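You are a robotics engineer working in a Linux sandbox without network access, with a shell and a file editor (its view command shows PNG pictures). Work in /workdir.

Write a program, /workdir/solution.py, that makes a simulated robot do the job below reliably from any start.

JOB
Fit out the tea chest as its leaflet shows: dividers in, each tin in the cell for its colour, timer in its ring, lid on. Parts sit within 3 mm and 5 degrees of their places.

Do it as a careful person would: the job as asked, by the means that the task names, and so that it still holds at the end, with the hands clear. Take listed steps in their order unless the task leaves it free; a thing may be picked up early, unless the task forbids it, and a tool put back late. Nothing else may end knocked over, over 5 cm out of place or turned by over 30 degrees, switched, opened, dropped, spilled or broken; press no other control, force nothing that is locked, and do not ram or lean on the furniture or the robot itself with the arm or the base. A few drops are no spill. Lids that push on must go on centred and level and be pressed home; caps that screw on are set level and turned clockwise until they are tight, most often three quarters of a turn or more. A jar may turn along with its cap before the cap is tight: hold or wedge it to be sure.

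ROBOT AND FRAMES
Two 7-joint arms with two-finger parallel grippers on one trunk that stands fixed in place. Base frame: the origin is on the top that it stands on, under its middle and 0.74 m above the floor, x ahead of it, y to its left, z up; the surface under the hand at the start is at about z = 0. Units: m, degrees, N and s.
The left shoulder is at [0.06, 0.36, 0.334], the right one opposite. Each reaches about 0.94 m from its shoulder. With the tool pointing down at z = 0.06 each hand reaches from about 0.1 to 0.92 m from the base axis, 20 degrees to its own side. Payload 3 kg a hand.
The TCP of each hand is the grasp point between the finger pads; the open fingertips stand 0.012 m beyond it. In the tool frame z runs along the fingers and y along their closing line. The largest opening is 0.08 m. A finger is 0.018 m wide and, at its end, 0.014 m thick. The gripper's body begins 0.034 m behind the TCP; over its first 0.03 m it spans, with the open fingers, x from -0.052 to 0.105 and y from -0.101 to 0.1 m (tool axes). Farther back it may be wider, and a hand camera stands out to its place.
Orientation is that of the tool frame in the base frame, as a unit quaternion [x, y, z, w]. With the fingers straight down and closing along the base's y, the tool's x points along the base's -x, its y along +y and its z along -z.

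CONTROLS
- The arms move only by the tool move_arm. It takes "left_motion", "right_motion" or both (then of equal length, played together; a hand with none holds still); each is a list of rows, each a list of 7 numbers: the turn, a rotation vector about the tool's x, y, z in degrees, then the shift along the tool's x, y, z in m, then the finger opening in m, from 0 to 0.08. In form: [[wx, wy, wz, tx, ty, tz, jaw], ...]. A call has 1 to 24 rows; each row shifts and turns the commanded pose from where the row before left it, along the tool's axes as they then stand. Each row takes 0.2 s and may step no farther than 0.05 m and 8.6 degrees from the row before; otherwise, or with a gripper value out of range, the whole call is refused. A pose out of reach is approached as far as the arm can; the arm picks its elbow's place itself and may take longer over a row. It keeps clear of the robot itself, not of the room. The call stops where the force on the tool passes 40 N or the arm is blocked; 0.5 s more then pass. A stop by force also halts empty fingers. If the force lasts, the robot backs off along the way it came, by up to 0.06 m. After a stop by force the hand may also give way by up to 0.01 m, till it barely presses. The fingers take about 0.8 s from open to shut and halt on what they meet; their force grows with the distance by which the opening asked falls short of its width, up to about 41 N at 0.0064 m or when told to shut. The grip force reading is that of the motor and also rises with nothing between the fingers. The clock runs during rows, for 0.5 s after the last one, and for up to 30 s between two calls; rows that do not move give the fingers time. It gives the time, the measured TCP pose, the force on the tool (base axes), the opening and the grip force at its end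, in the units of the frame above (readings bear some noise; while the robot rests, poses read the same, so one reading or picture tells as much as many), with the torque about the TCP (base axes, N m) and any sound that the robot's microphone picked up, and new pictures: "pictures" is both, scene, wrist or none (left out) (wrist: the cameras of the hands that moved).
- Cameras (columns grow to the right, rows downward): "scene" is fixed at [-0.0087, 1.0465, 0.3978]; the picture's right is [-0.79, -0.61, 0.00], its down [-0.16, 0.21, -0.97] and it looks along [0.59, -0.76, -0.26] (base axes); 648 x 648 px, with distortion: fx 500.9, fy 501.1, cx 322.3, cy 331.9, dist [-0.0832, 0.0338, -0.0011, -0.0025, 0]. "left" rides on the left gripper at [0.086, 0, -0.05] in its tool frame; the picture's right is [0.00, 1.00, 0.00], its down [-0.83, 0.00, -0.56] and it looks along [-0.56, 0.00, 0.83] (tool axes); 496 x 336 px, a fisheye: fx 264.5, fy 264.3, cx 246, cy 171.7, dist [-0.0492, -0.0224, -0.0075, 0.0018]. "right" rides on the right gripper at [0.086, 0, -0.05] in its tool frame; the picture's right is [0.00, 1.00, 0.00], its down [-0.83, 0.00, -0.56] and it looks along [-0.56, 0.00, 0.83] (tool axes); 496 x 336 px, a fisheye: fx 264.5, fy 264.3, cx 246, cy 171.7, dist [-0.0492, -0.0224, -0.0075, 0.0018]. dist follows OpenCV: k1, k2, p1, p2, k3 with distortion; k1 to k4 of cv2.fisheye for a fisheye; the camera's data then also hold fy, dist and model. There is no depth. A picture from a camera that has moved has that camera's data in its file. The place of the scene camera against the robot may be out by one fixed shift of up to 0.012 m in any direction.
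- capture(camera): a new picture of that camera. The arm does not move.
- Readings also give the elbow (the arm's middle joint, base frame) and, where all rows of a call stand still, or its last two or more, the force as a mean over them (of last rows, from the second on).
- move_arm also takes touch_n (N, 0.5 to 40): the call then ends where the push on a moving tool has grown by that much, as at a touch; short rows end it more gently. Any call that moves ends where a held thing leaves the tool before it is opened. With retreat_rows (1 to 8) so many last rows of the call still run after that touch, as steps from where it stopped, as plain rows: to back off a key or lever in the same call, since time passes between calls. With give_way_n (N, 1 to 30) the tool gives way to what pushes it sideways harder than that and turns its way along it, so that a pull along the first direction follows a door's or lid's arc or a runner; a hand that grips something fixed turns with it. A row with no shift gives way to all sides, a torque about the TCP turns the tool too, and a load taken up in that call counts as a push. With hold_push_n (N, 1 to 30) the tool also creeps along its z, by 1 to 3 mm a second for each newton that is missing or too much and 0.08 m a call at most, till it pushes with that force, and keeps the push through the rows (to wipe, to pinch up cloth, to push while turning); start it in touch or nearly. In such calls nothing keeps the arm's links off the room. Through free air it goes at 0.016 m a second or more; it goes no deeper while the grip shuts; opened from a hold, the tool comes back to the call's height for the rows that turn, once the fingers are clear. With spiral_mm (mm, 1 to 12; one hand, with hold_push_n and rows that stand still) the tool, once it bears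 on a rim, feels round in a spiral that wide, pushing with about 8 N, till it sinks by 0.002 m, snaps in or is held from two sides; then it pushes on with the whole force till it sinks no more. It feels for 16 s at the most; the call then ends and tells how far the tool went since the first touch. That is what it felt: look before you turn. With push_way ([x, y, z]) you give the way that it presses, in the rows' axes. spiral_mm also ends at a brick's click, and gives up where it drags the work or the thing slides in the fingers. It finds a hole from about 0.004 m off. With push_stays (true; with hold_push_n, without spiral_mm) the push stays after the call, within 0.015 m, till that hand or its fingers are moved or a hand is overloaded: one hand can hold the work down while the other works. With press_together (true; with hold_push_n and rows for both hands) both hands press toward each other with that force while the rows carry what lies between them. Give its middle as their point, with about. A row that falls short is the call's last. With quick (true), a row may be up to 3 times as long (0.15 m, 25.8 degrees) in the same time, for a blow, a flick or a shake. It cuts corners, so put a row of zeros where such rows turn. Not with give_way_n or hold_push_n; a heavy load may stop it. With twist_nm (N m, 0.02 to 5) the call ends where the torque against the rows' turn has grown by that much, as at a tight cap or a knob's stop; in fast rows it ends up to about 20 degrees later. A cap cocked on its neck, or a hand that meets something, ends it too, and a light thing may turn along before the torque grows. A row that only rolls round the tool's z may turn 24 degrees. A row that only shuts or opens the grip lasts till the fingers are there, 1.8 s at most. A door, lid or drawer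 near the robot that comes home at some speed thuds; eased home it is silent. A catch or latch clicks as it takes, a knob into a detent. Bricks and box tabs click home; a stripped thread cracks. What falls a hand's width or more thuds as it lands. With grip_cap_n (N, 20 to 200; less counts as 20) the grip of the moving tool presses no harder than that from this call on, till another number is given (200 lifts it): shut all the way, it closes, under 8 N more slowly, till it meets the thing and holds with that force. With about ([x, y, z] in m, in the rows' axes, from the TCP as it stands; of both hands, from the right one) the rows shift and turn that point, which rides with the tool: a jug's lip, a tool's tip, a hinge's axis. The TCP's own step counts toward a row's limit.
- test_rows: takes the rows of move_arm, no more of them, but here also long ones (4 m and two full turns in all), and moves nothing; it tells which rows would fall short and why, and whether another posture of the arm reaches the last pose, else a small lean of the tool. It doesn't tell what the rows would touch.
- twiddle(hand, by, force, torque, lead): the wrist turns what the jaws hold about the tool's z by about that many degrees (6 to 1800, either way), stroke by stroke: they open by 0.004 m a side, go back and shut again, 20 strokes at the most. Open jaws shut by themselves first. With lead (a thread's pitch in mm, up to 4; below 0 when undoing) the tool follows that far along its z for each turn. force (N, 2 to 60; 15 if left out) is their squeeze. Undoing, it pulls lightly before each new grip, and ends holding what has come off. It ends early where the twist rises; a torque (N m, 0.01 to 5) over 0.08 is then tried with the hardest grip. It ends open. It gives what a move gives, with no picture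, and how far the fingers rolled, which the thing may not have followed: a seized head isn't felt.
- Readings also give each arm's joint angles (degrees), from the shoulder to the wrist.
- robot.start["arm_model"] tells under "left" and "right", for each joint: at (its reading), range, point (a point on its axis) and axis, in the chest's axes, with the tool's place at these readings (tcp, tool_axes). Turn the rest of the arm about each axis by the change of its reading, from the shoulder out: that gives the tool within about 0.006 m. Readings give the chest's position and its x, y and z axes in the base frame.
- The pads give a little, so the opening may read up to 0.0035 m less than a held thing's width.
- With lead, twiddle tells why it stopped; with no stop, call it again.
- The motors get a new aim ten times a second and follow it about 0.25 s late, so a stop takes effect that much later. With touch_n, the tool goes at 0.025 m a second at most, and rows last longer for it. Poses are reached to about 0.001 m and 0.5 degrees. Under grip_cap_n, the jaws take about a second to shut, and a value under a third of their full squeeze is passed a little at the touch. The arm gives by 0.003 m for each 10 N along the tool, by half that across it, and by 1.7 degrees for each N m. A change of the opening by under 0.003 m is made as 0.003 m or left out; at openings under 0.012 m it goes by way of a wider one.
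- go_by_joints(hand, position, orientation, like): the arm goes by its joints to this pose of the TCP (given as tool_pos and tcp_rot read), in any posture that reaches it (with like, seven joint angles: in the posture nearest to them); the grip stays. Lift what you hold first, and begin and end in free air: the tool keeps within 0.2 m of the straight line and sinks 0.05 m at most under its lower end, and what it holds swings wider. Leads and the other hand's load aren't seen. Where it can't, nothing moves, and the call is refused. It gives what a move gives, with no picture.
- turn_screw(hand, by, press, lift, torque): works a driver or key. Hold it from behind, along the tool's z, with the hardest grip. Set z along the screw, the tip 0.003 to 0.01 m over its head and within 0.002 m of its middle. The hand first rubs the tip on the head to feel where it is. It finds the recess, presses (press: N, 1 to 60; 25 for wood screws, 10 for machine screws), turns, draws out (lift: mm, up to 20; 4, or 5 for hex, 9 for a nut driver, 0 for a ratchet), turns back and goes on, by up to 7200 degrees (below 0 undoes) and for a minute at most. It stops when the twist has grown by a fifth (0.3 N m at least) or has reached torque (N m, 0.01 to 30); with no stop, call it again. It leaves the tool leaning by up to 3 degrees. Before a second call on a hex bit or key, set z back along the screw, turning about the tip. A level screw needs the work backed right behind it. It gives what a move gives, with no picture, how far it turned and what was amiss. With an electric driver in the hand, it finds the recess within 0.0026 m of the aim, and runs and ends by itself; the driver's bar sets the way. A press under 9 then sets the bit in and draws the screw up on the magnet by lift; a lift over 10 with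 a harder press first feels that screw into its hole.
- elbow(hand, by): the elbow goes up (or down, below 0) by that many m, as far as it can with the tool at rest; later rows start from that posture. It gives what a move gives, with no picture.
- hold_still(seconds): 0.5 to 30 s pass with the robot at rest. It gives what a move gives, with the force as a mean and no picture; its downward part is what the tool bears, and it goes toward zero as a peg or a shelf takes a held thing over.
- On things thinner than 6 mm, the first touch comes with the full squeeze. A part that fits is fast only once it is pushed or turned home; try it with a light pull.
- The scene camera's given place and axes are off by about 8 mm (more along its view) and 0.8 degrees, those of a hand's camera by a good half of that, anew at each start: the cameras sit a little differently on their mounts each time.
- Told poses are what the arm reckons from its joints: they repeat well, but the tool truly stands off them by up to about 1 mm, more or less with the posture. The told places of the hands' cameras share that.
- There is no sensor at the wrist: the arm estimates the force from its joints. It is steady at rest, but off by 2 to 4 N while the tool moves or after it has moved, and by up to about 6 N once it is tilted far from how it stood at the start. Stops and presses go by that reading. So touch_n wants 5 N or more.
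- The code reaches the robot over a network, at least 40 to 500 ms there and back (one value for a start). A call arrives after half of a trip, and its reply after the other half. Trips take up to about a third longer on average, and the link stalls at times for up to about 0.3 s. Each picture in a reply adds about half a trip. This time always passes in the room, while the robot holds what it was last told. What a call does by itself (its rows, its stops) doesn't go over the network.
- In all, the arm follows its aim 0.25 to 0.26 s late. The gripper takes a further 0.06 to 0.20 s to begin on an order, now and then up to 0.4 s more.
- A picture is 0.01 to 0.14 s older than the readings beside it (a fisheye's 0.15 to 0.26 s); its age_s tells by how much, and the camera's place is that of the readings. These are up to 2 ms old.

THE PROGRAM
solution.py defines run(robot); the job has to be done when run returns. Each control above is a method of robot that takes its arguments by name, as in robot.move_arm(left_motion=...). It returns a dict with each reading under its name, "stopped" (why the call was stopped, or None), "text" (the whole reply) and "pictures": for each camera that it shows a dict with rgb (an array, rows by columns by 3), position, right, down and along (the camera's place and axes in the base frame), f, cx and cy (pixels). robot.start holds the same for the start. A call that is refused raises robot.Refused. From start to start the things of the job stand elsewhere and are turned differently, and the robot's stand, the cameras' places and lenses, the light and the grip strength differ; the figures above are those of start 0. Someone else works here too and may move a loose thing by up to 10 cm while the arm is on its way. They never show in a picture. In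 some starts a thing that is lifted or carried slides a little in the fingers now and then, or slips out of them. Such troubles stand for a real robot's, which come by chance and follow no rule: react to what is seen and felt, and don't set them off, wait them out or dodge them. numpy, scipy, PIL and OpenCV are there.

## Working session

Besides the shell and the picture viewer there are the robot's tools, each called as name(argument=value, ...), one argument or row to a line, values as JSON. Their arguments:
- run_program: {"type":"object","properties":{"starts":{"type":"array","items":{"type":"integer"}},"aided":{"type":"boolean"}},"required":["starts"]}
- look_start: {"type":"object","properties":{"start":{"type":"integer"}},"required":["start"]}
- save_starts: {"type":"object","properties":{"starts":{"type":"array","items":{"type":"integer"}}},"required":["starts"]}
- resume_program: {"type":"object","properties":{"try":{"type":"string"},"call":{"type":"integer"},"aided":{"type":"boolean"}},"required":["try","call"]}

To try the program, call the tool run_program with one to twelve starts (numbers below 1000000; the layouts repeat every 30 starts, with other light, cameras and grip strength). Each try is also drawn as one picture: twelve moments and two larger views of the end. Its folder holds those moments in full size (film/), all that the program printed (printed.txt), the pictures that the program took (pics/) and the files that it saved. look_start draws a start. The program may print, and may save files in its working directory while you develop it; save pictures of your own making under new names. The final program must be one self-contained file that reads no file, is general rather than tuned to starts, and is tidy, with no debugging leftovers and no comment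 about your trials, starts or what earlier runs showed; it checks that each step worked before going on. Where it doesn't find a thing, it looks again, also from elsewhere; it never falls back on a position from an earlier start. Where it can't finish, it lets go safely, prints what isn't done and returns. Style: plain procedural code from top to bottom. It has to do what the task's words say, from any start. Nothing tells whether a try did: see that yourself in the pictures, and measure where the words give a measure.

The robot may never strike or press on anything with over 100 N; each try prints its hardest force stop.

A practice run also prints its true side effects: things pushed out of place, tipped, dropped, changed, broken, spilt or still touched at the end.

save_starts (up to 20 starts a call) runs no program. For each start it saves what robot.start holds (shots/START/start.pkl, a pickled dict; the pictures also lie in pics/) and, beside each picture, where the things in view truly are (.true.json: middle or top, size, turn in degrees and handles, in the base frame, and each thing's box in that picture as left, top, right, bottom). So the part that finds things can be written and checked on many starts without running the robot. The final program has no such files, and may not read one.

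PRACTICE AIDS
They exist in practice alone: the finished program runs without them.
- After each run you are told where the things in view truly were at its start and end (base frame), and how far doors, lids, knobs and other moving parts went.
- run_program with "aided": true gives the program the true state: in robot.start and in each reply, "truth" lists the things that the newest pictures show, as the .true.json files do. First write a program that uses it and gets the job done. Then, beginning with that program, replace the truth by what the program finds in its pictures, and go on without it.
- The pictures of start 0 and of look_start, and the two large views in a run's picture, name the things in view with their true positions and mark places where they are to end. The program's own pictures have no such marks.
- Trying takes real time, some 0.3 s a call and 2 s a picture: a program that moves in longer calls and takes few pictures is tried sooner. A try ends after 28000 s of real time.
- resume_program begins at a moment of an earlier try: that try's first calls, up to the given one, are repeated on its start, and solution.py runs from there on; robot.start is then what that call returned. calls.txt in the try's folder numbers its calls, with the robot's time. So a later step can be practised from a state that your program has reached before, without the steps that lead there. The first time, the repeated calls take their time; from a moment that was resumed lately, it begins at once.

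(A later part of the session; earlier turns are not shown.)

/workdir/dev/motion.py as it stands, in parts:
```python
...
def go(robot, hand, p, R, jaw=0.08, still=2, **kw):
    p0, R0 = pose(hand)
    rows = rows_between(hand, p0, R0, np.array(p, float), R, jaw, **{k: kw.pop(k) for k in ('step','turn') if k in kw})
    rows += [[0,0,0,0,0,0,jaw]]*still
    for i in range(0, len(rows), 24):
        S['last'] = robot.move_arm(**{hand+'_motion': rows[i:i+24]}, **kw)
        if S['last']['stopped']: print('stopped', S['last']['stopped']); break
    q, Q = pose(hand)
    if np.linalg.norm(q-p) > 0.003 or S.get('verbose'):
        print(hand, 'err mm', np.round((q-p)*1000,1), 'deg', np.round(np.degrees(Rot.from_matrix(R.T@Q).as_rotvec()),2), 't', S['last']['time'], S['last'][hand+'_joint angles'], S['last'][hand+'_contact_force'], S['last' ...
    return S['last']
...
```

View /workdir/v/a.png

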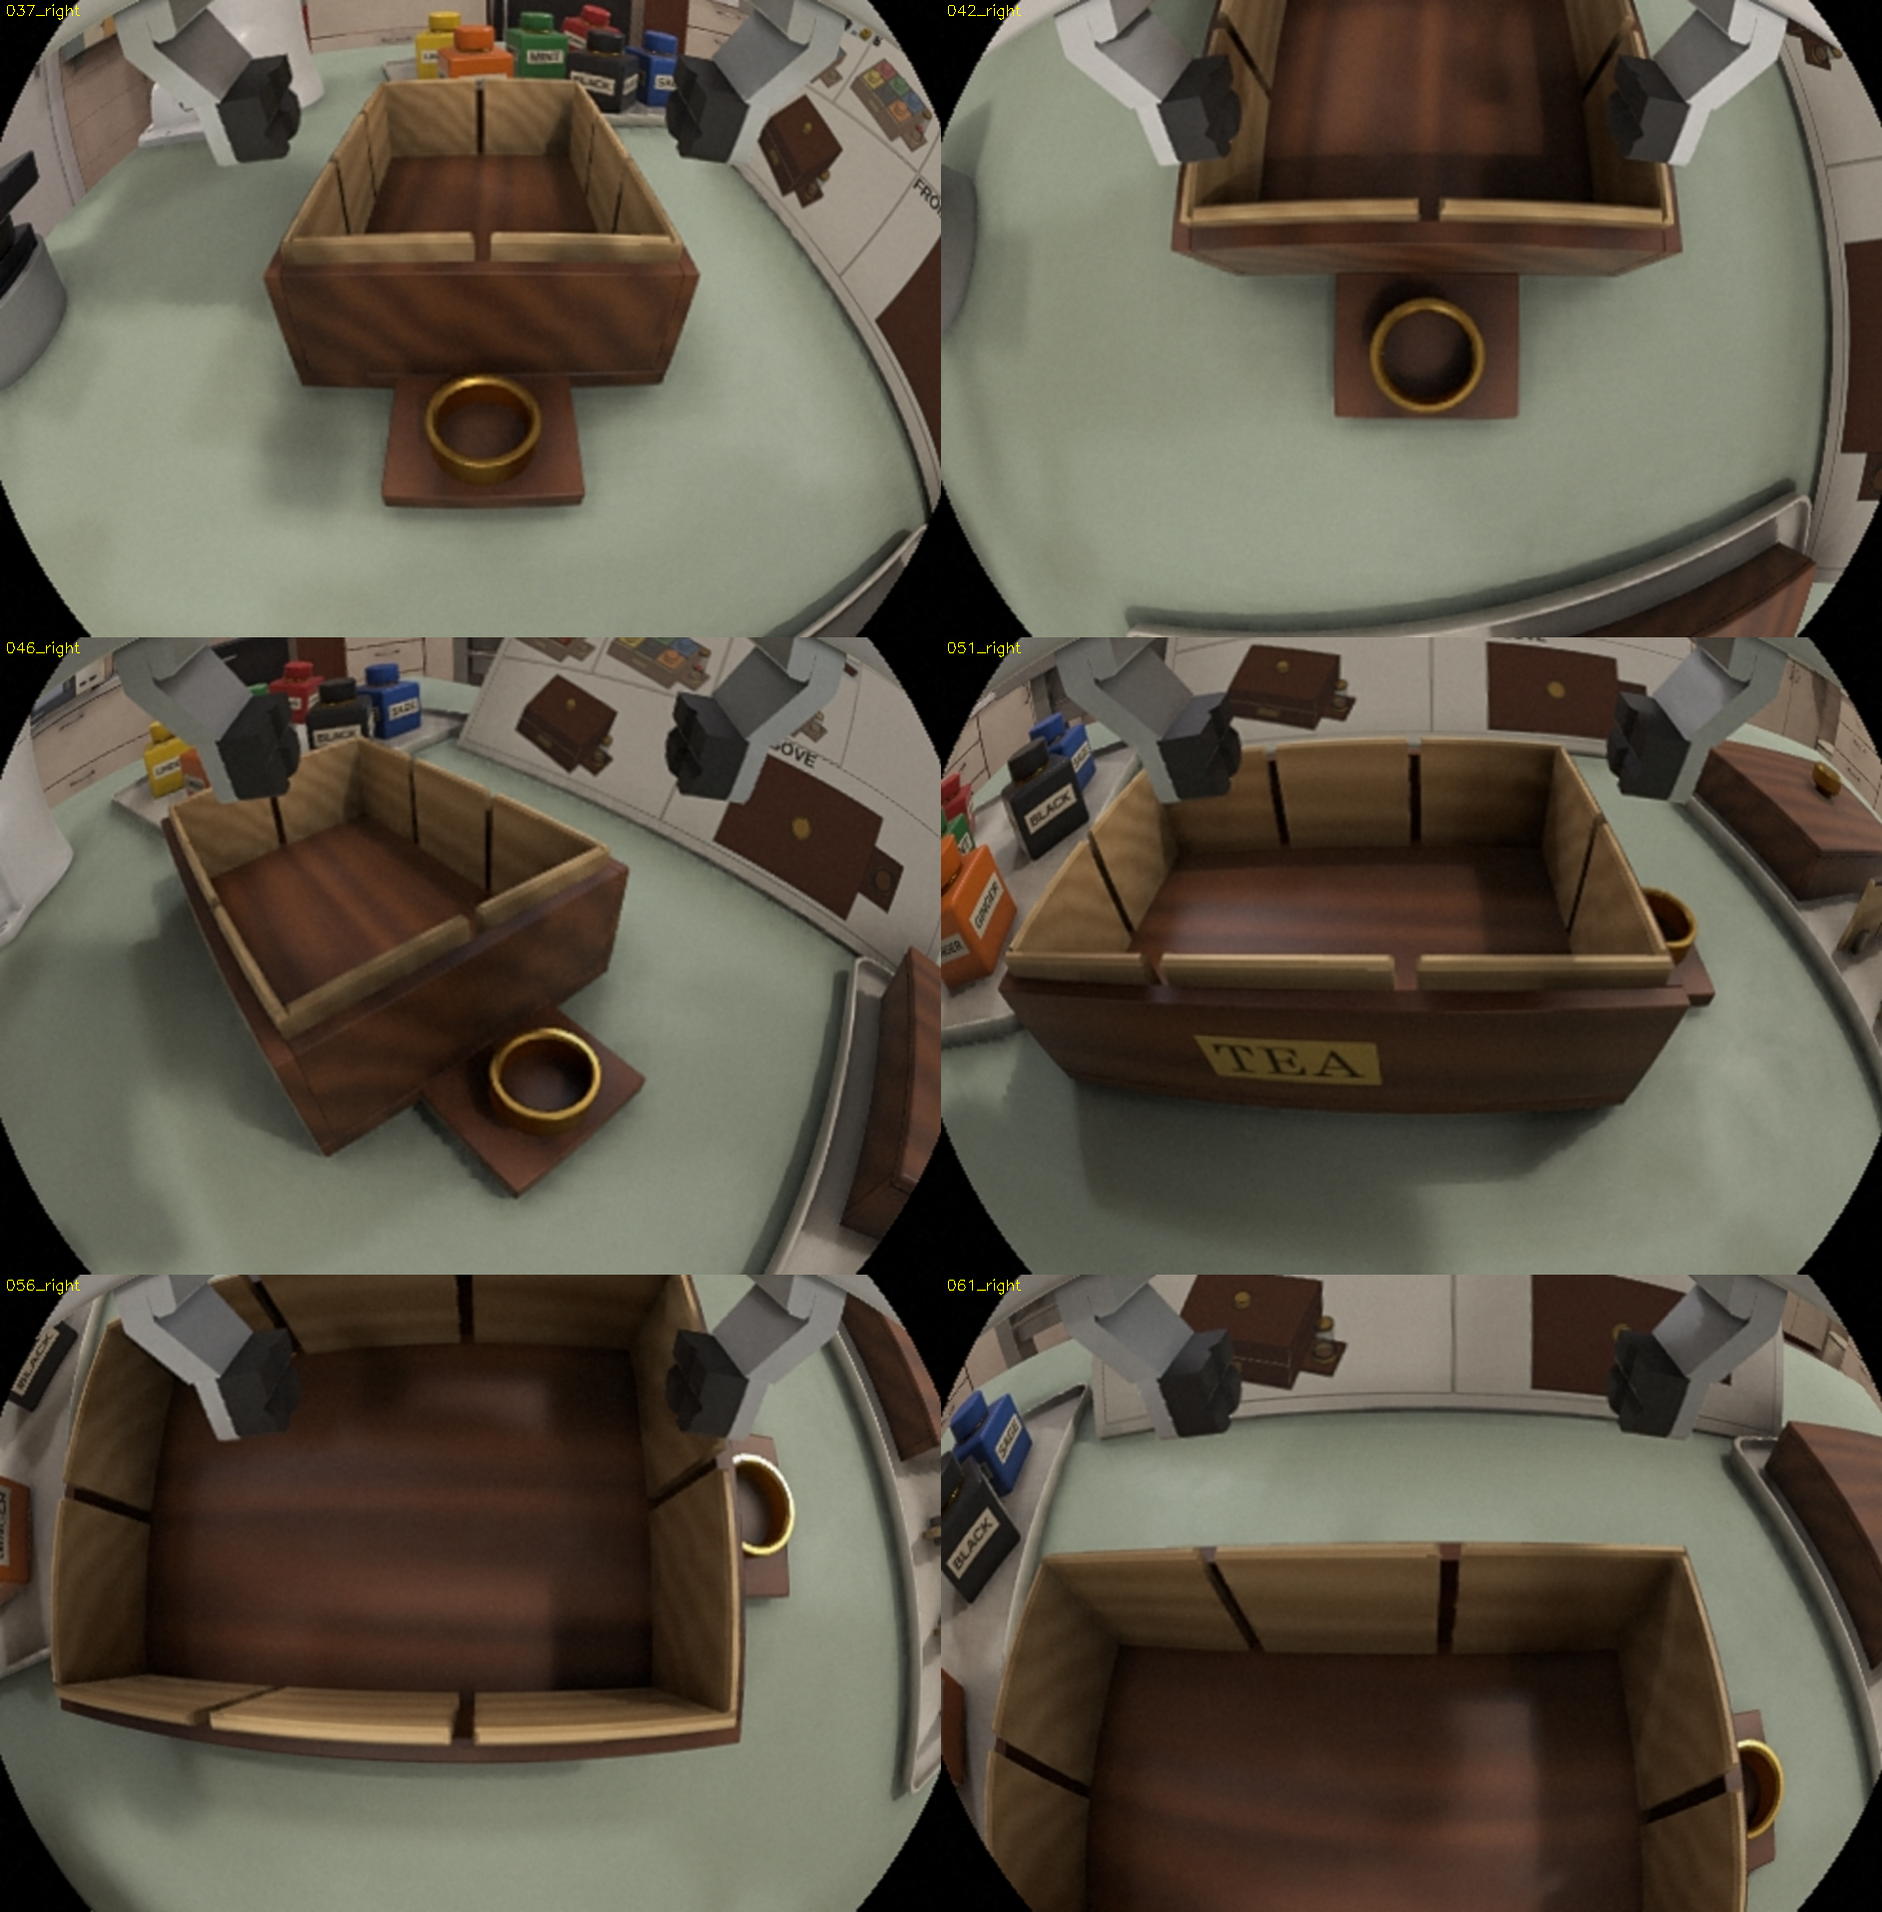

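View /workdir/v/b.png

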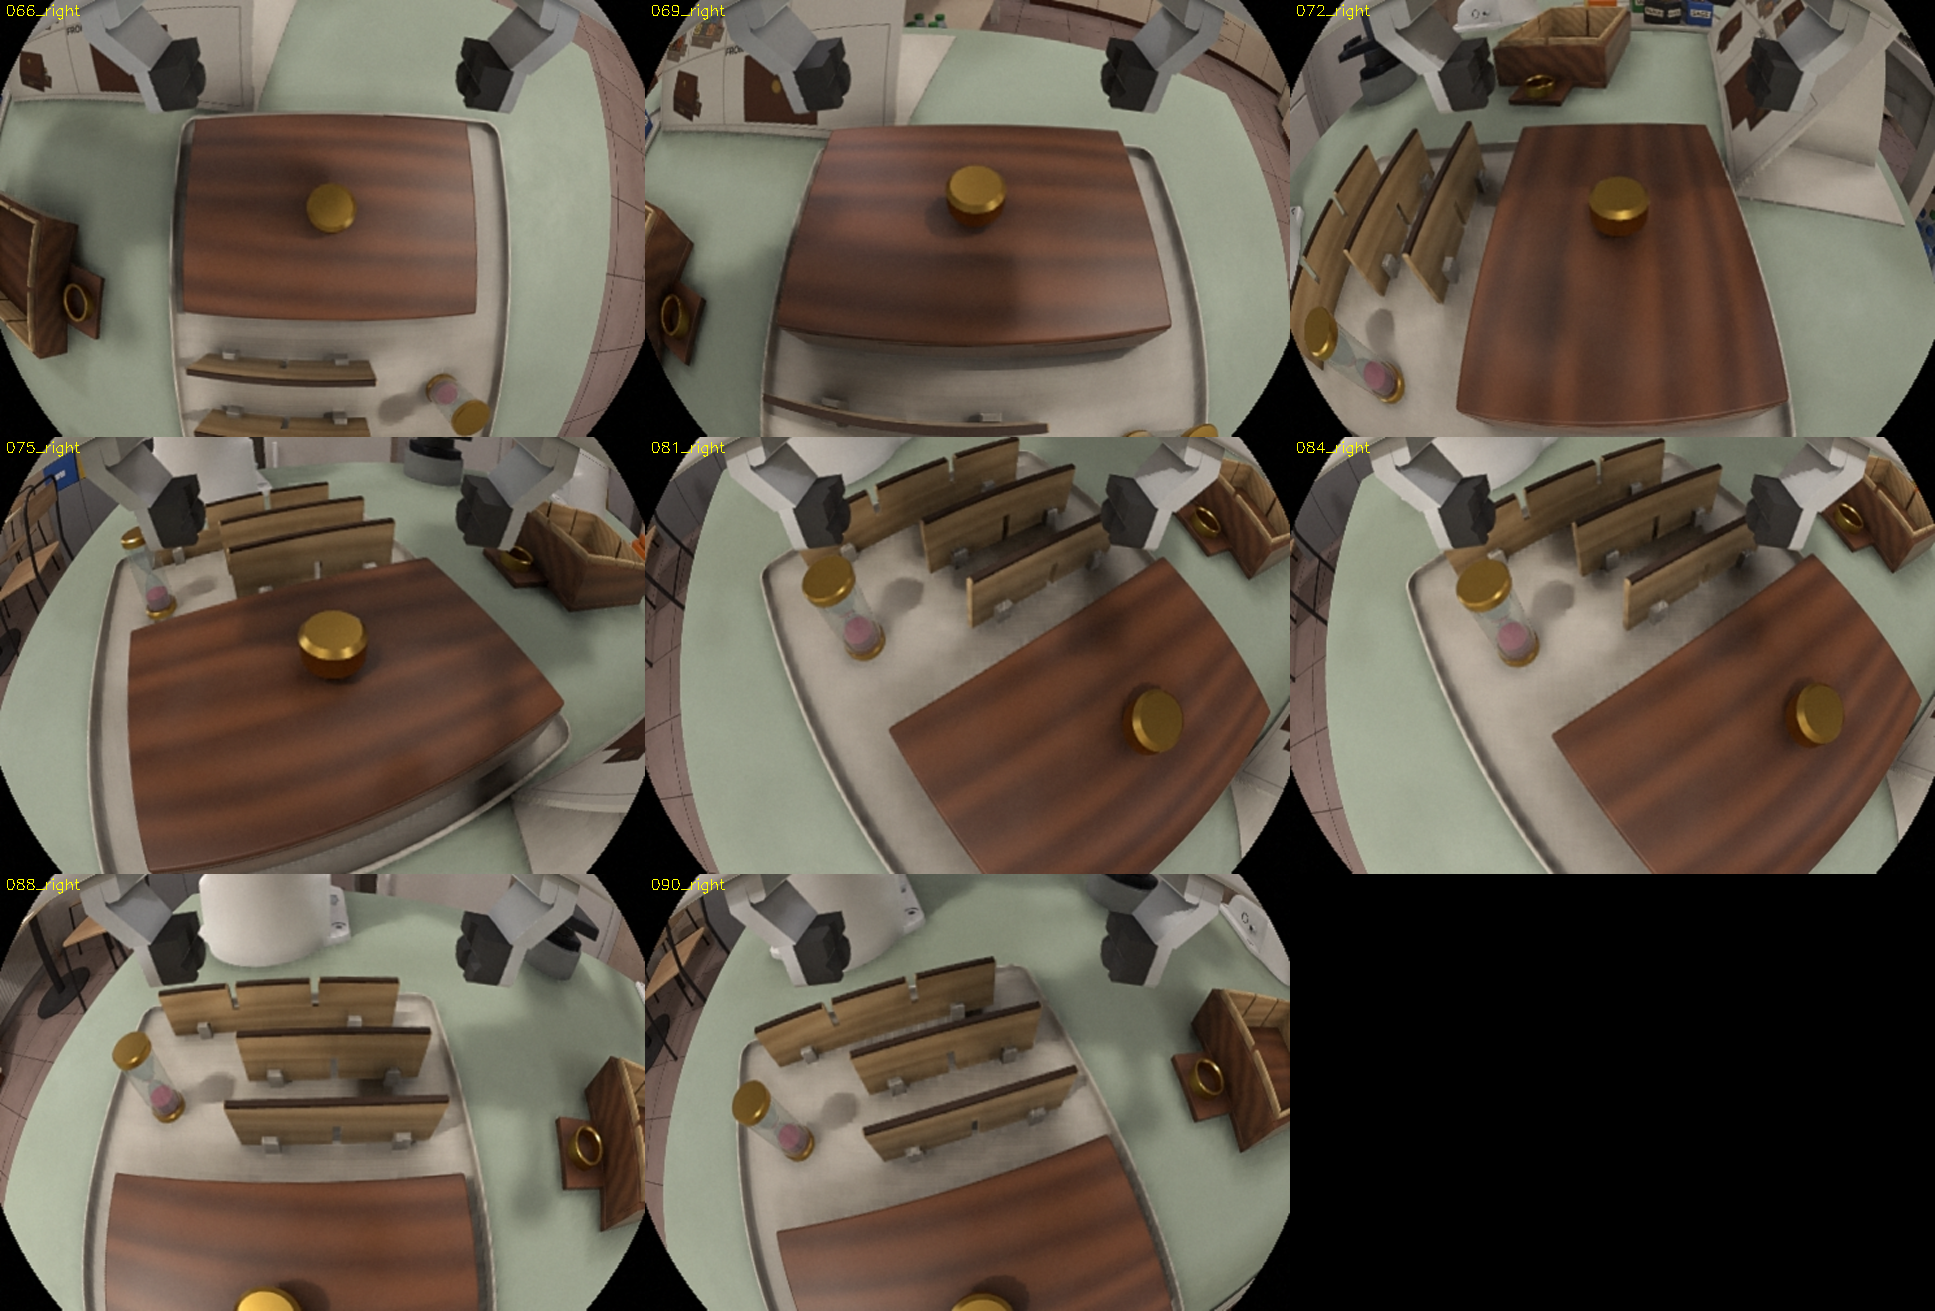

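View /workdir/v/c.png

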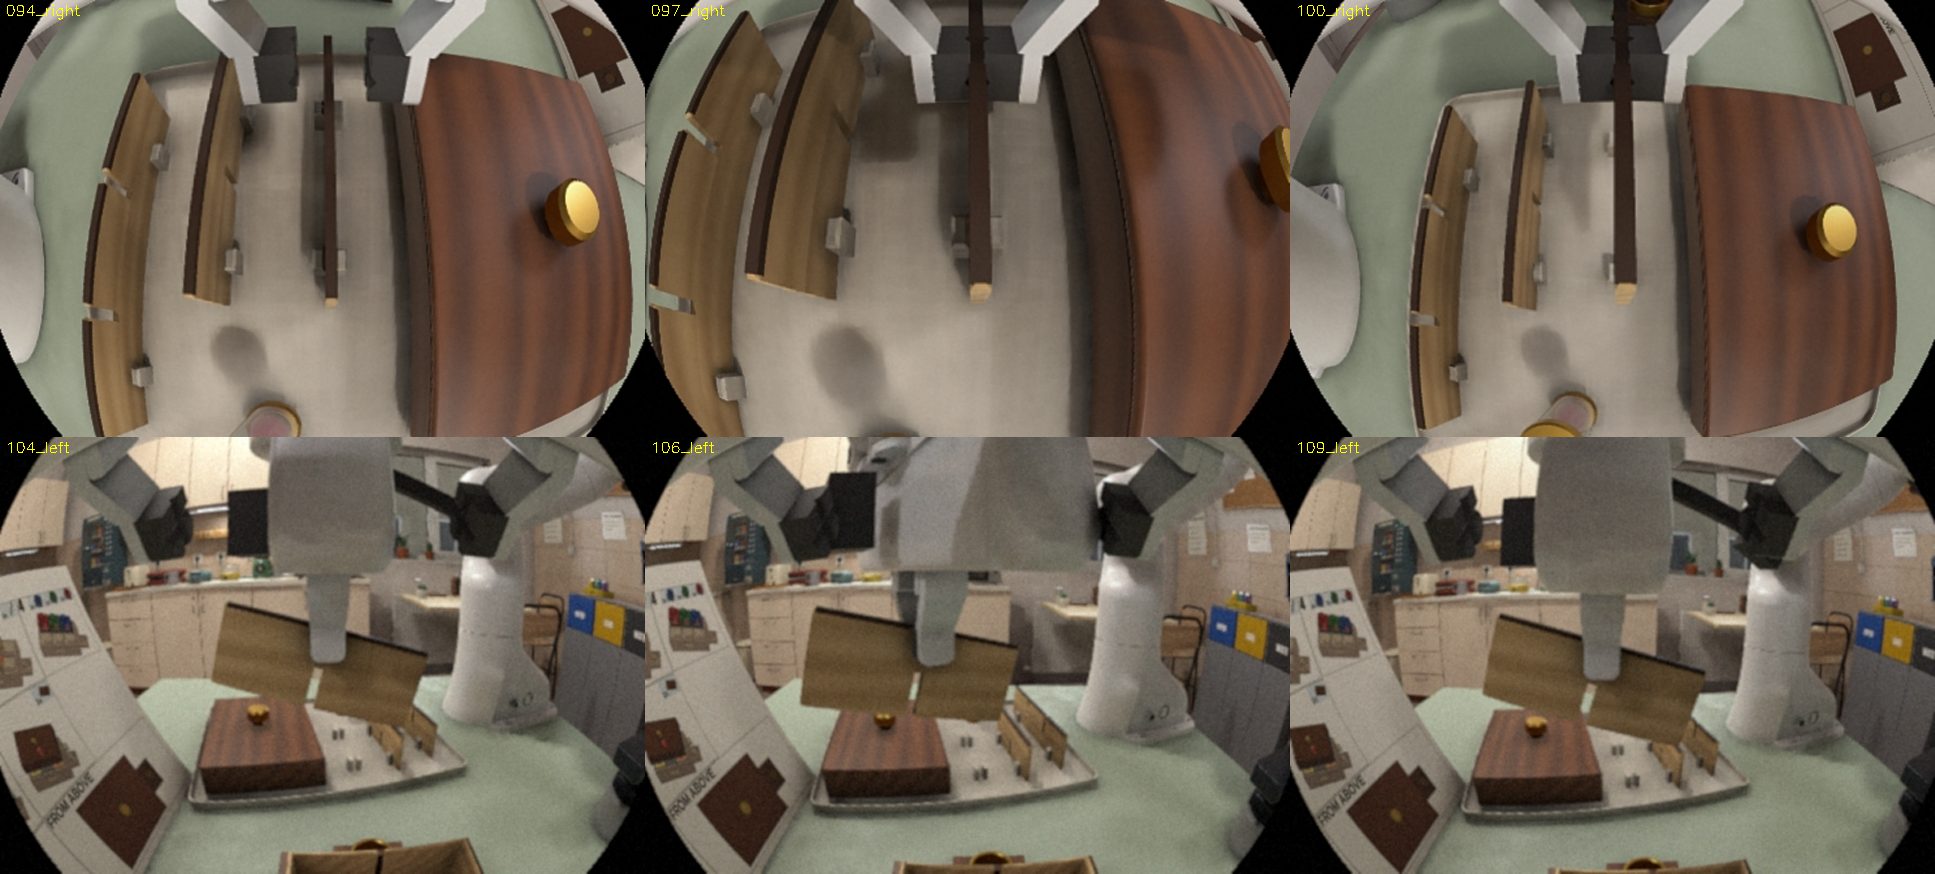

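```bash
cd /workdir && cat > dev/vis0.py <<'EOF'
import numpy as np, cv2
from scipy.spatial import ConvexHull
from scipy.spatial.transform import Rotation as Rot

def frame(p=(0,0,0), R=None):
    T = np.eye(4); T[:3,3] = p
    if R is not None: T[:3,:3] = R
    return T
def turn(axis, deg): return Rot.from_euler(axis, deg, degrees=True).as_matrix()
def twist(x): return frame(x[:3], Rot.from_rotvec(x[3:]).as_matrix())
def apply(T, P): return P @ T[:3,:3].T + T[:3,3]
inv = np.linalg.inv

def solid(points, material):
    v = np.array(points, float); hull = ConvexHull(v)
    planes, face = np.unique(np.round(hull.equations, 6)+0.0, axis=0, return_inverse=True)
    face = face.ravel()
    edges = [(*np.delete(tri, k), face[i], face[j]) for i, tri in enumerate(hull.simplices)
             for k, j in enumerate(hull.neighbors[i]) if i < j and face[i] != face[j]]
    mid = (v.min(0)+v.max(0))/2
    return dict(v=v, planes=planes, edges=np.array(edges), material=material, mid=mid, radius=np.linalg.norm(v-mid, axis=1).max())
def box(x, y, z): return [(a,b,c) for a in x for b in y for c in z]
def lathe(profile, centre=(0,0), n=32):
    a = np.arange(n)*2*np.pi/n; k = 2/(1+np.cos(np.pi/n))
    return [(centre[0]+k*r*np.cos(t), centre[1]+k*r*np.sin(t), z) for r, z in profile for t in a]

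def make_view(pic, hand):
    R = np.column_stack([pic['right'], pic['down'], pic['along']])
    u, _, vt = np.linalg.svd(R)
    th = np.linspace(0, 1.3, 600); k = pic['dist']
    rgb = pic['rgb'].astype(np.float32)
    return dict(hand=hand, told=frame(pic['position'], u@vt), f=np.array([pic['f'], pic['fy']]), c=np.array([pic['cx'], pic['cy']]),
                th=th, thd=th*(1+k[0]*th**2+k[1]*th**4+k[2]*th**6+k[3]*th**8), rgb=rgb, size=rgb.shape[1::-1])
def project(view, q):
    r = np.hypot(q[...,0], q[...,1])+1e-12
    d = np.interp(np.arctan2(r, q[...,2]), view['th'], view['thd'], right=9.0)
    return q[...,:2]*(d/r)[...,None]*view['f']+view['c']
def rays(view, uv):
    m = (uv-view['c'])/view['f']; d = np.hypot(m[...,0], m[...,1])+1e-12
    th = np.interp(d, view['thd'], view['th'])
    return np.concatenate([m*(np.sin(th)/d)[...,None], np.cos(th)[...,None]], -1)
def cast(placed, dirs):
    """placed: list of (T_cam_obj, solids)."""
    best = np.full(len(dirs), np.inf); hit = np.full(len(dirs), -1); k = -1
    for T, solids in placed:
        o = -T[:3,:3].T@T[:3,3]; D = dirs@T[:3,:3]
        for s in solids:
            k += 1
            m = s['mid']-o; along = D@m
            idx = np.flatnonzero((m@m-along**2 < s['radius']**2) & (along > -s['radius']))
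            if not len(idx): continue
            den = D[idx]@s['planes'][:,:3].T
            t = -(s['planes'][:,:3]@o+s['planes'][:,3])/np.where(np.abs(den) < 1e-12, 1e-12, den)
            near = np.where(den < 0, t, -np.inf).max(1); far = np.where(den >= 0, t, np.inf).min(1)
            ok = (near < far) & (near > 0) & (near < best[idx])
            best[idx[ok]] = near[ok]; hit[idx[ok]] = k
    return best, hit
def sample(img, uv):
    sh = uv.shape[:-1]; uv = uv.reshape(-1, sh[-1], 2).astype(np.float32)
    return cv2.remap(img, uv[...,0], uv[...,1], cv2.INTER_LINEAR, borderMode=cv2.BORDER_REPLICATE).reshape(*sh, -1)
def outline(view, T, solids, others, step=3.0, clear=2.2):
    o = -T[:3,:3].T@T[:3,3]; out = []
    for k, s in enumerate(solids):
        front = s['planes'][:,:3]@o+s['planes'][:,3] > 0
        e = s['edges'][front[s['edges'][:,2]] != front[s['edges'][:,3]]]
        if not len(e): continue
        a, b = s['v'][e[:,0]], s['v'][e[:,1]]
        ra, rb = a-o, b-o
        px = np.linalg.norm(np.cross(ra, rb), axis=1)/np.linalg.norm(ra, axis=1)/np.linalg.norm(rb, axis=1)*view['f'][0]
        cum = np.cumsum(px); at = np.arange(step/2, cum[-1], step)
        i = np.searchsorted(cum, at); lam = 1-(cum[i]-at)/px[i]
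        P = a[i]+(b[i]-a[i])*lam[:,None]
        N = np.cross(ra[i], rb[i]); N /= np.linalg.norm(N, axis=1)[:,None]
        N *= np.sign(np.sum(N*(P-s['mid']), 1))[:,None]
        tan = (b-a)[i]; tan /= np.linalg.norm(tan, axis=1)[:,None]
        out.append(np.column_stack([P, N, tan, np.full(len(P), k), e[i,0], e[i,1], lam]))
    out = np.vstack(out); P, N, tan = out[:,:3], out[:,3:6], out[:,6:9]
    uv = project(view, apply(T, P))
    t = project(view, apply(T, P+1e-4*tan))-uv; t /= np.linalg.norm(t, axis=1)[:,None]+1e-12
    n = t[:,::-1]*[1,-1]; n *= np.sign(np.sum(n*(project(view, apply(T, P+1e-4*N))-uv), 1))[:,None]
    ok = np.all((uv > 5) & (uv < np.array(view['size'])-6), 1) & (np.linalg.norm((uv-view['c'])/view['f'], axis=1) < 0.9)
    out, uv, n, t = out[ok], uv[ok], n[ok], t[ok]
    offs = [(-0.4,0),(0.4,0),(-clear,0),(clear,0),(-1,2),(1,2),(-1,-2),(1,-2)]
    probe = np.stack([uv+a*n+b*t for a, b in offs], 1)
    placed = [(T, solids)]+others
    _, hit = cast(placed, rays(view, probe).reshape(-1,3)); hit = hit.reshape(len(uv), -1)
    mats = np.array([s['material'] for _, ss in placed for s in ss]+['ground'])[hit]
    ok = (hit[:,0] == out[:,9]) & (mats[:,0] != mats[:,1]) & np.all(mats[:,0::2] == mats[:,:1], 1) & np.all(mats[:,1::2] == mats[:,1:2], 1) & (mats[:,1] != 'robot')
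    return dict(P=out[ok,:3], uv=uv[ok], n=n[ok], inside=mats[ok,0], outside=mats[ok,1], ref=out[ok,9:])
COLOUR = dict(ground=(140,145,125), dark=(70,42,30), light=(150,118,72), brass=(165,125,40), red=(140,30,35), green=(40,110,45), blue=(30,60,135), yellow=(175,145,20),
              black=(32,32,32), orange=(185,78,20), label=(175,165,135), band=(48,32,25), glass=(130,135,125), clip=(120,115,105))
def measure(view, S, reach, gamma=1.0):
    uv, n = S['uv'], S['n']; t = n[:,::-1]*[1,-1]
    r = np.arange(-reach-3, reach+3.01, 0.5)
    prof = sum(sample(view['rgb'], uv[:,None]+r[None,:,None]*n[:,None]+k*t[:,None]) for k in (-1,0,1))/3
    d = np.log(np.array([COLOUR[m] for m in S['outside']])+12.)-np.log(np.array([COLOUR[m] for m in S['inside']])+12.)
    d = d-0.7*d.mean(1)[:,None]; d /= np.linalg.norm(d, axis=1)[:,None]
    lg = np.einsum('nrc,nc->nr', np.log(prof+12), d)
    g = (lg[:,4:]-lg[:,:-4])[:,4:-4]; rr = r[6:-6]
    k = np.argmax(g*np.exp(-0.5*(rr/(reach*0.9))**2), 1); rows = np.arange(len(uv))
    strength = g[rows,k]
    win = ((prof/255)**gamma)[rows[:,None], k[:,None]+np.arange(13)]
    step = win[:,9:12].mean(1)-win[:,1:4].mean(1)
    s = np.einsum('nrc,nc->nr', win, step)
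    dg = s[:,2:]-s[:,:-2]
    j = np.clip(np.argmax(dg[:,2:-2], 1)+2, 1, 9)
    w = np.clip(dg-0.45*dg[rows,j][:,None], 0, None)*(np.abs(np.arange(11)-j[:,None]) <= 4)
    off = rr[k]+((w@np.arange(11))/(w.sum(1)+1e-12)-5)*0.5
    return off, strength
def finger_solids(width):
    out = []
    for s in (-1, 1):
        y = lambda a, b: (s*(width/2+a), s*(width/2+b))
        out.append(solid(box((-0.011,0.011), y(-0.001,0.016), (-0.011,0.013)), 'robot'))
        out.append(solid(box((-0.011,0.011), y(0.003,0.016), (-0.010,))+box((-0.012,0.012), y(0.0,0.029), (-0.04,)), 'robot'))
    out.append(solid(box((-0.032,0.032), (-0.102,0.102), (-0.1,-0.034)), 'robot'))
    return out
EOF
cat > dev/geo.py <<'EOF'
import sys, pickle; sys.path.insert(0,'/workdir/dev')
from vis0 import *
from scipy.optimize import least_squares
MOUNT = frame([0.086,0,-0.05], np.column_stack([[0,1,0],[-np.cos(0.5965),0,-np.sin(0.5965)],[-np.sin(0.5965),0,np.cos(0.5965)]]))
def load(path, tags):
    V=[]
    for tag, hand, r in pickle.load(open(path,'rb')):
        if tag in tags:
            v=make_view(r['pictures'][hand], hand); v['r']=r; v['fingers']=finger_solids(r[hand+'_gripper_width']); V.append(v)
    return V
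def draw(v, Ss, scale=3, crop=None):
    im=cv2.resize(v['rgb'].astype(np.uint8)[...,::-1],None,fx=scale,fy=scale,interpolation=cv2.INTER_CUBIC)
    im=np.clip(im*1.3,0,255).astype(np.uint8)
    for S in Ss:
        for i,p in enumerate(S['uv']):
            q=(p+0.5)*scale-0.5
            cv2.circle(im,(int(q[0]*16),int(q[1]*16)),14,(255,255,0) if 'off' not in S or abs(S['off'][i])<0.6 else (255,0,255),-1,cv2.LINE_AA,4)
    return im[::-1,::-1]
def bundle(sets, build, par, free, rounds=(8,5,3,2,2), gamma=1.0, viewsig=(4e-4,6e-4), verbose=True, fixmount=False):
    """sets: list of dict(views, poses[list of (kind,T)], mount)"""
    names=list(free)
    for reach in rounds:
        model={k:[solid(p,m) for p,m in ss] for k,ss in build(par).items()}
        data=[]
        for si,st in enumerate(sets):
            for vi,v in enumerate(st['views']):
                v.setdefault('d',np.zeros(6)); C=inv(v['told']@twist(st['mount'])@twist(v['d'])); v['S']=[]
                for oi,(kind,T) in enumerate(st['poses']):
                    others=[(inv(MOUNT@twist(st['mount'])),v['fingers'])]+[(C@T2,model[k2]) for j,(k2,T2) in enumerate(st['poses']) if j!=oi]
                    try: S=outline(v,C@T,model[kind],others)
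                    except Exception as e: continue
                    if len(S['uv'])<5: continue
                    off,stg=measure(v,S,reach,gamma); S['off']=off; v['S'].append(S)
                    ok=stg>0.12
                    sg=np.sign(np.array([sum(COLOUR[m]) for m in S['inside']])-np.array([sum(COLOUR[m]) for m in S['outside']]))
                    data.append((si,vi,oi,kind,S['ref'][ok],(S['uv']+off[:,None]*S['n'])[ok],S['n'][ok],sg[ok]))
        offs={}; n=len(names)
        for si,st in enumerate(sets):
            offs[si]=n; n+=6+6*len(st['poses'])+6*len(st['views'])
        def res(x):
            p=dict(par); p.update({k:par[k]+x[i] for i,k in enumerate(names)})
            B=build(p); VV={k:(np.vstack([np.array(q) for q,m in ss]),np.cumsum([0]+[len(q) for q,m in ss])) for k,ss in B.items()}
            out=[]
            for si,vi,oi,kind,ref,uv,nn,sg in data:
                st=sets[si]; o=offs[si]; v=st['views'][vi]; k=o+6+6*len(st['poses'])+6*vi
                C=inv(v['told']@twist(st['mount']+x[o:o+6])@twist(v['d']+x[k:k+6]))
                T=st['poses'][oi][1]@twist(x[o+6+6*oi:o+12+6*oi])
                W,b=VV[kind]; base=b[ref[:,0].astype(int)]
                P=W[base+ref[:,1].astype(int)]*(1-ref[:,3:])+W[base+ref[:,2].astype(int)]*ref[:,3:]
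                q=project(v,apply(C@T,P)); q=(q-v['c'])*(1+p.get('df',0))+v['c']
                out.append((np.sum((q-uv)*nn,1)+sg*p.get('bias',0)*1000)/0.5)
            pri=[x[:len(names)]/0.004]
            for si,st in enumerate(sets):
                o=offs[si]; pri.append((st['mount']+x[o:o+6])/np.repeat([0.003,0.006],3) if not fixmount else x[o:o+6]/2e-5)
                for oi,(kind,T) in enumerate(st['poses']):
                    T=T@twist(x[o+6+6*oi:o+12+6*oi]); pri.append(np.array([T[2,0]/0.002,T[2,1]/0.002,(T[2,3]-st['z'][oi])/0.0005]))
                for vi,v in enumerate(st['views']):
                    k=o+6+6*len(st['poses'])+6*vi; pri.append((v['d']+x[k:k+6])/np.repeat(viewsig,3)*3)
            return np.concatenate(out),np.concatenate(pri)
        x=np.zeros(n); r0,p0=res(x); J=np.array([np.concatenate(res(np.eye(n)[i]*1e-6)) for i in range(n)]).T; J=(J-np.concatenate([r0,p0])[:,None])/1e-6
        for it in range(8):
            r=np.concatenate([r0,p0])+J@x; w=np.ones(len(r)); w[:len(r0)]=1/(1+(r[:len(r0)]/max(0.7,reach/3))**2)**2
            H=(J*w[:,None]).T@J+np.eye(n)*1e-3; x=x-np.linalg.solve(H,(J*w[:,None]).T@r)
        for i,k in enumerate(names): par[k]+=x[i]
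        for si,st in enumerate(sets):
            o=offs[si]; st['mount']=st['mount']+x[o:o+6]
            st['poses']=[(k,T@twist(x[o+6+6*oi:o+12+6*oi])) for oi,(k,T) in enumerate(st['poses'])]
            for vi,v in enumerate(st['views']):
                k=o+6+6*len(st['poses'])+6*vi; v['d']=v['d']+x[k:k+6]
        if verbose: print('reach',reach,'n',len(r0),'median px %.3f'%(np.median(np.abs(r[:len(r0)]))*0.5))
    sd=np.sqrt(np.diag(inv(H)))
    print({k:'%.2f(%.2f)'%(par[k]*1000,sd[i]*1000) for i,k in enumerate(names)})
    for st in sets:
        print('mount mm',np.round(st['mount'][:3]*1000,2),'deg',np.round(np.degrees(st['mount'][3:]),2),'view dev mm',np.round(np.std([v['d'][:3] for v in st['views']],0)*1000,2),'deg',np.round(np.degrees(np.std([v['d'][3:] for v in st['views']],0)),3))
        for k,T in st['poses']: print('  ',k,np.round(T[:3,3]*1000,2),np.round(Rot.from_matrix(T[:3,:3]).as_euler('ZYX',degrees=True),2))
EOF
cat > dev/geo_chest.py <<'EOF'
from geo import *
par=dict(ox=.0975,oy=.0675,wz=.056,fz=.006,lox=.0915,loy=.0615,lix=.088,liy=.058,lz=.062,sx=.03,sw=.0025,co=.001,coz=.002,ci=.0005,ciz=.001,lx=.1445,ly=.025,ldz=.006,rx=.1225,ro=.016,ri=.0135,rz=.018,bias=0.,df=0.)
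def build(p):
    g=type('G',(),p); S=[]
    S.append((box((-g.ox,g.ox),(-g.oy,g.oy),(0,g.fz)),'dark'))
    for s in (-1,1):
        S.append((box((-g.ox,g.ox),(s*g.loy,s*g.oy),(0.0001,g.wz)),'dark'))
        S.append((box((s*g.lox,s*g.ox),(-g.loy,g.loy),(0.0001,g.wz)),'dark'))
        for a,b in ((-g.lox+.001,-g.sx-g.sw),(-g.sx+g.sw,g.sx-g.sw),(g.sx+g.sw,g.lox-.001)):
            pr=[(g.liy,g.fz),(g.loy,g.fz),(g.loy,g.lz-g.coz),(g.loy-g.co,g.lz),(g.liy+g.ci,g.lz),(g.liy,g.lz-g.ciz)]
            S.append(([(x,s*y,z) for x in (a,b) for y,z in pr],'light'))
        for a,b in ((-g.loy+.001,-g.sw),(g.sw,g.loy-.001)):
            pr=[(g.lix,g.fz),(g.lox,g.fz),(g.lox,g.lz-g.coz),(g.lox-g.co,g.lz),(g.lix+g.ci,g.lz),(g.lix,g.lz-g.ciz)]
            S.append(([(s*x,y,z) for y in (a,b) for x,z in pr],'light'))
    S.append((box((g.ox,g.lx),(-g.ly,g.ly),(0,g.ldz)),'dark'))
    S.append((box((-0.022,0.022),(-g.oy-.0005,-g.oy),(0.015,0.045)),'robot'))
    return {'chest':S}
if __name__=='__main__':
    sets=[]
    for path,c,yaw in (('../runs/007_start6/log.pkl',(0.295,0.05),-90),('../runs/004_start2/log.pkl',(0.338,-0.039),-87)):
        T=frame([*c,0],turn('z',yaw))@frame([-0.0235,0,0])
        sets.append(dict(views=load(path,['chest']),poses=[('chest',T)],z=[0],mount=np.zeros(6)))
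    bundle(sets,build,par,[],rounds=(14,10,6,4))
    free='wz fz lox loy lix liy lz sx sw co ci lx ly ldz bias'.split()
    bundle(sets,build,par,free,rounds=(4,3,2,2))
    pickle.dump((sets,par),open('/tmp/chest.pkl','wb'))
    V=sets[0]['views']
    cv2.imwrite('../v/a.png',np.vstack([np.hstack([draw(V[i],V[i]['S'],2) for i in row]) for row in ((0,2),(8,11))]))
EOF
cd dev && time python3 geo_chest.py
```

```text
Traceback (most recent call last):
  File "/workdir/dev/geo_chest.py", line 23, in <module>
    bundle(sets,build,par,[],rounds=(14,10,6,4))
    ~~~~~~^^^^^^^^^^^^^^^^^^^^^^^^^^^^^^^^^^^^^^
  File "/workdir/dev/geo.py", line 33, in bundle
    off,stg=measure(v,S,reach,gamma); S['off']=off; v['S'].append(S)
            ~~~~~~~^^^^^^^^^^^^^^^^^
  File "/workdir/dev/vis0.py", line 96, in measure
    d = np.log(np.array([COLOUR[m] for m in S['outside']])+12.)-np.log(np.array([COLOUR[m] for m in S['inside']])+12.)
                                                                                 ~~~~~~^^^
KeyError: np.str_('robot')

real	0m0.635s
user	0m0.603s
sys	0m0.127s
```

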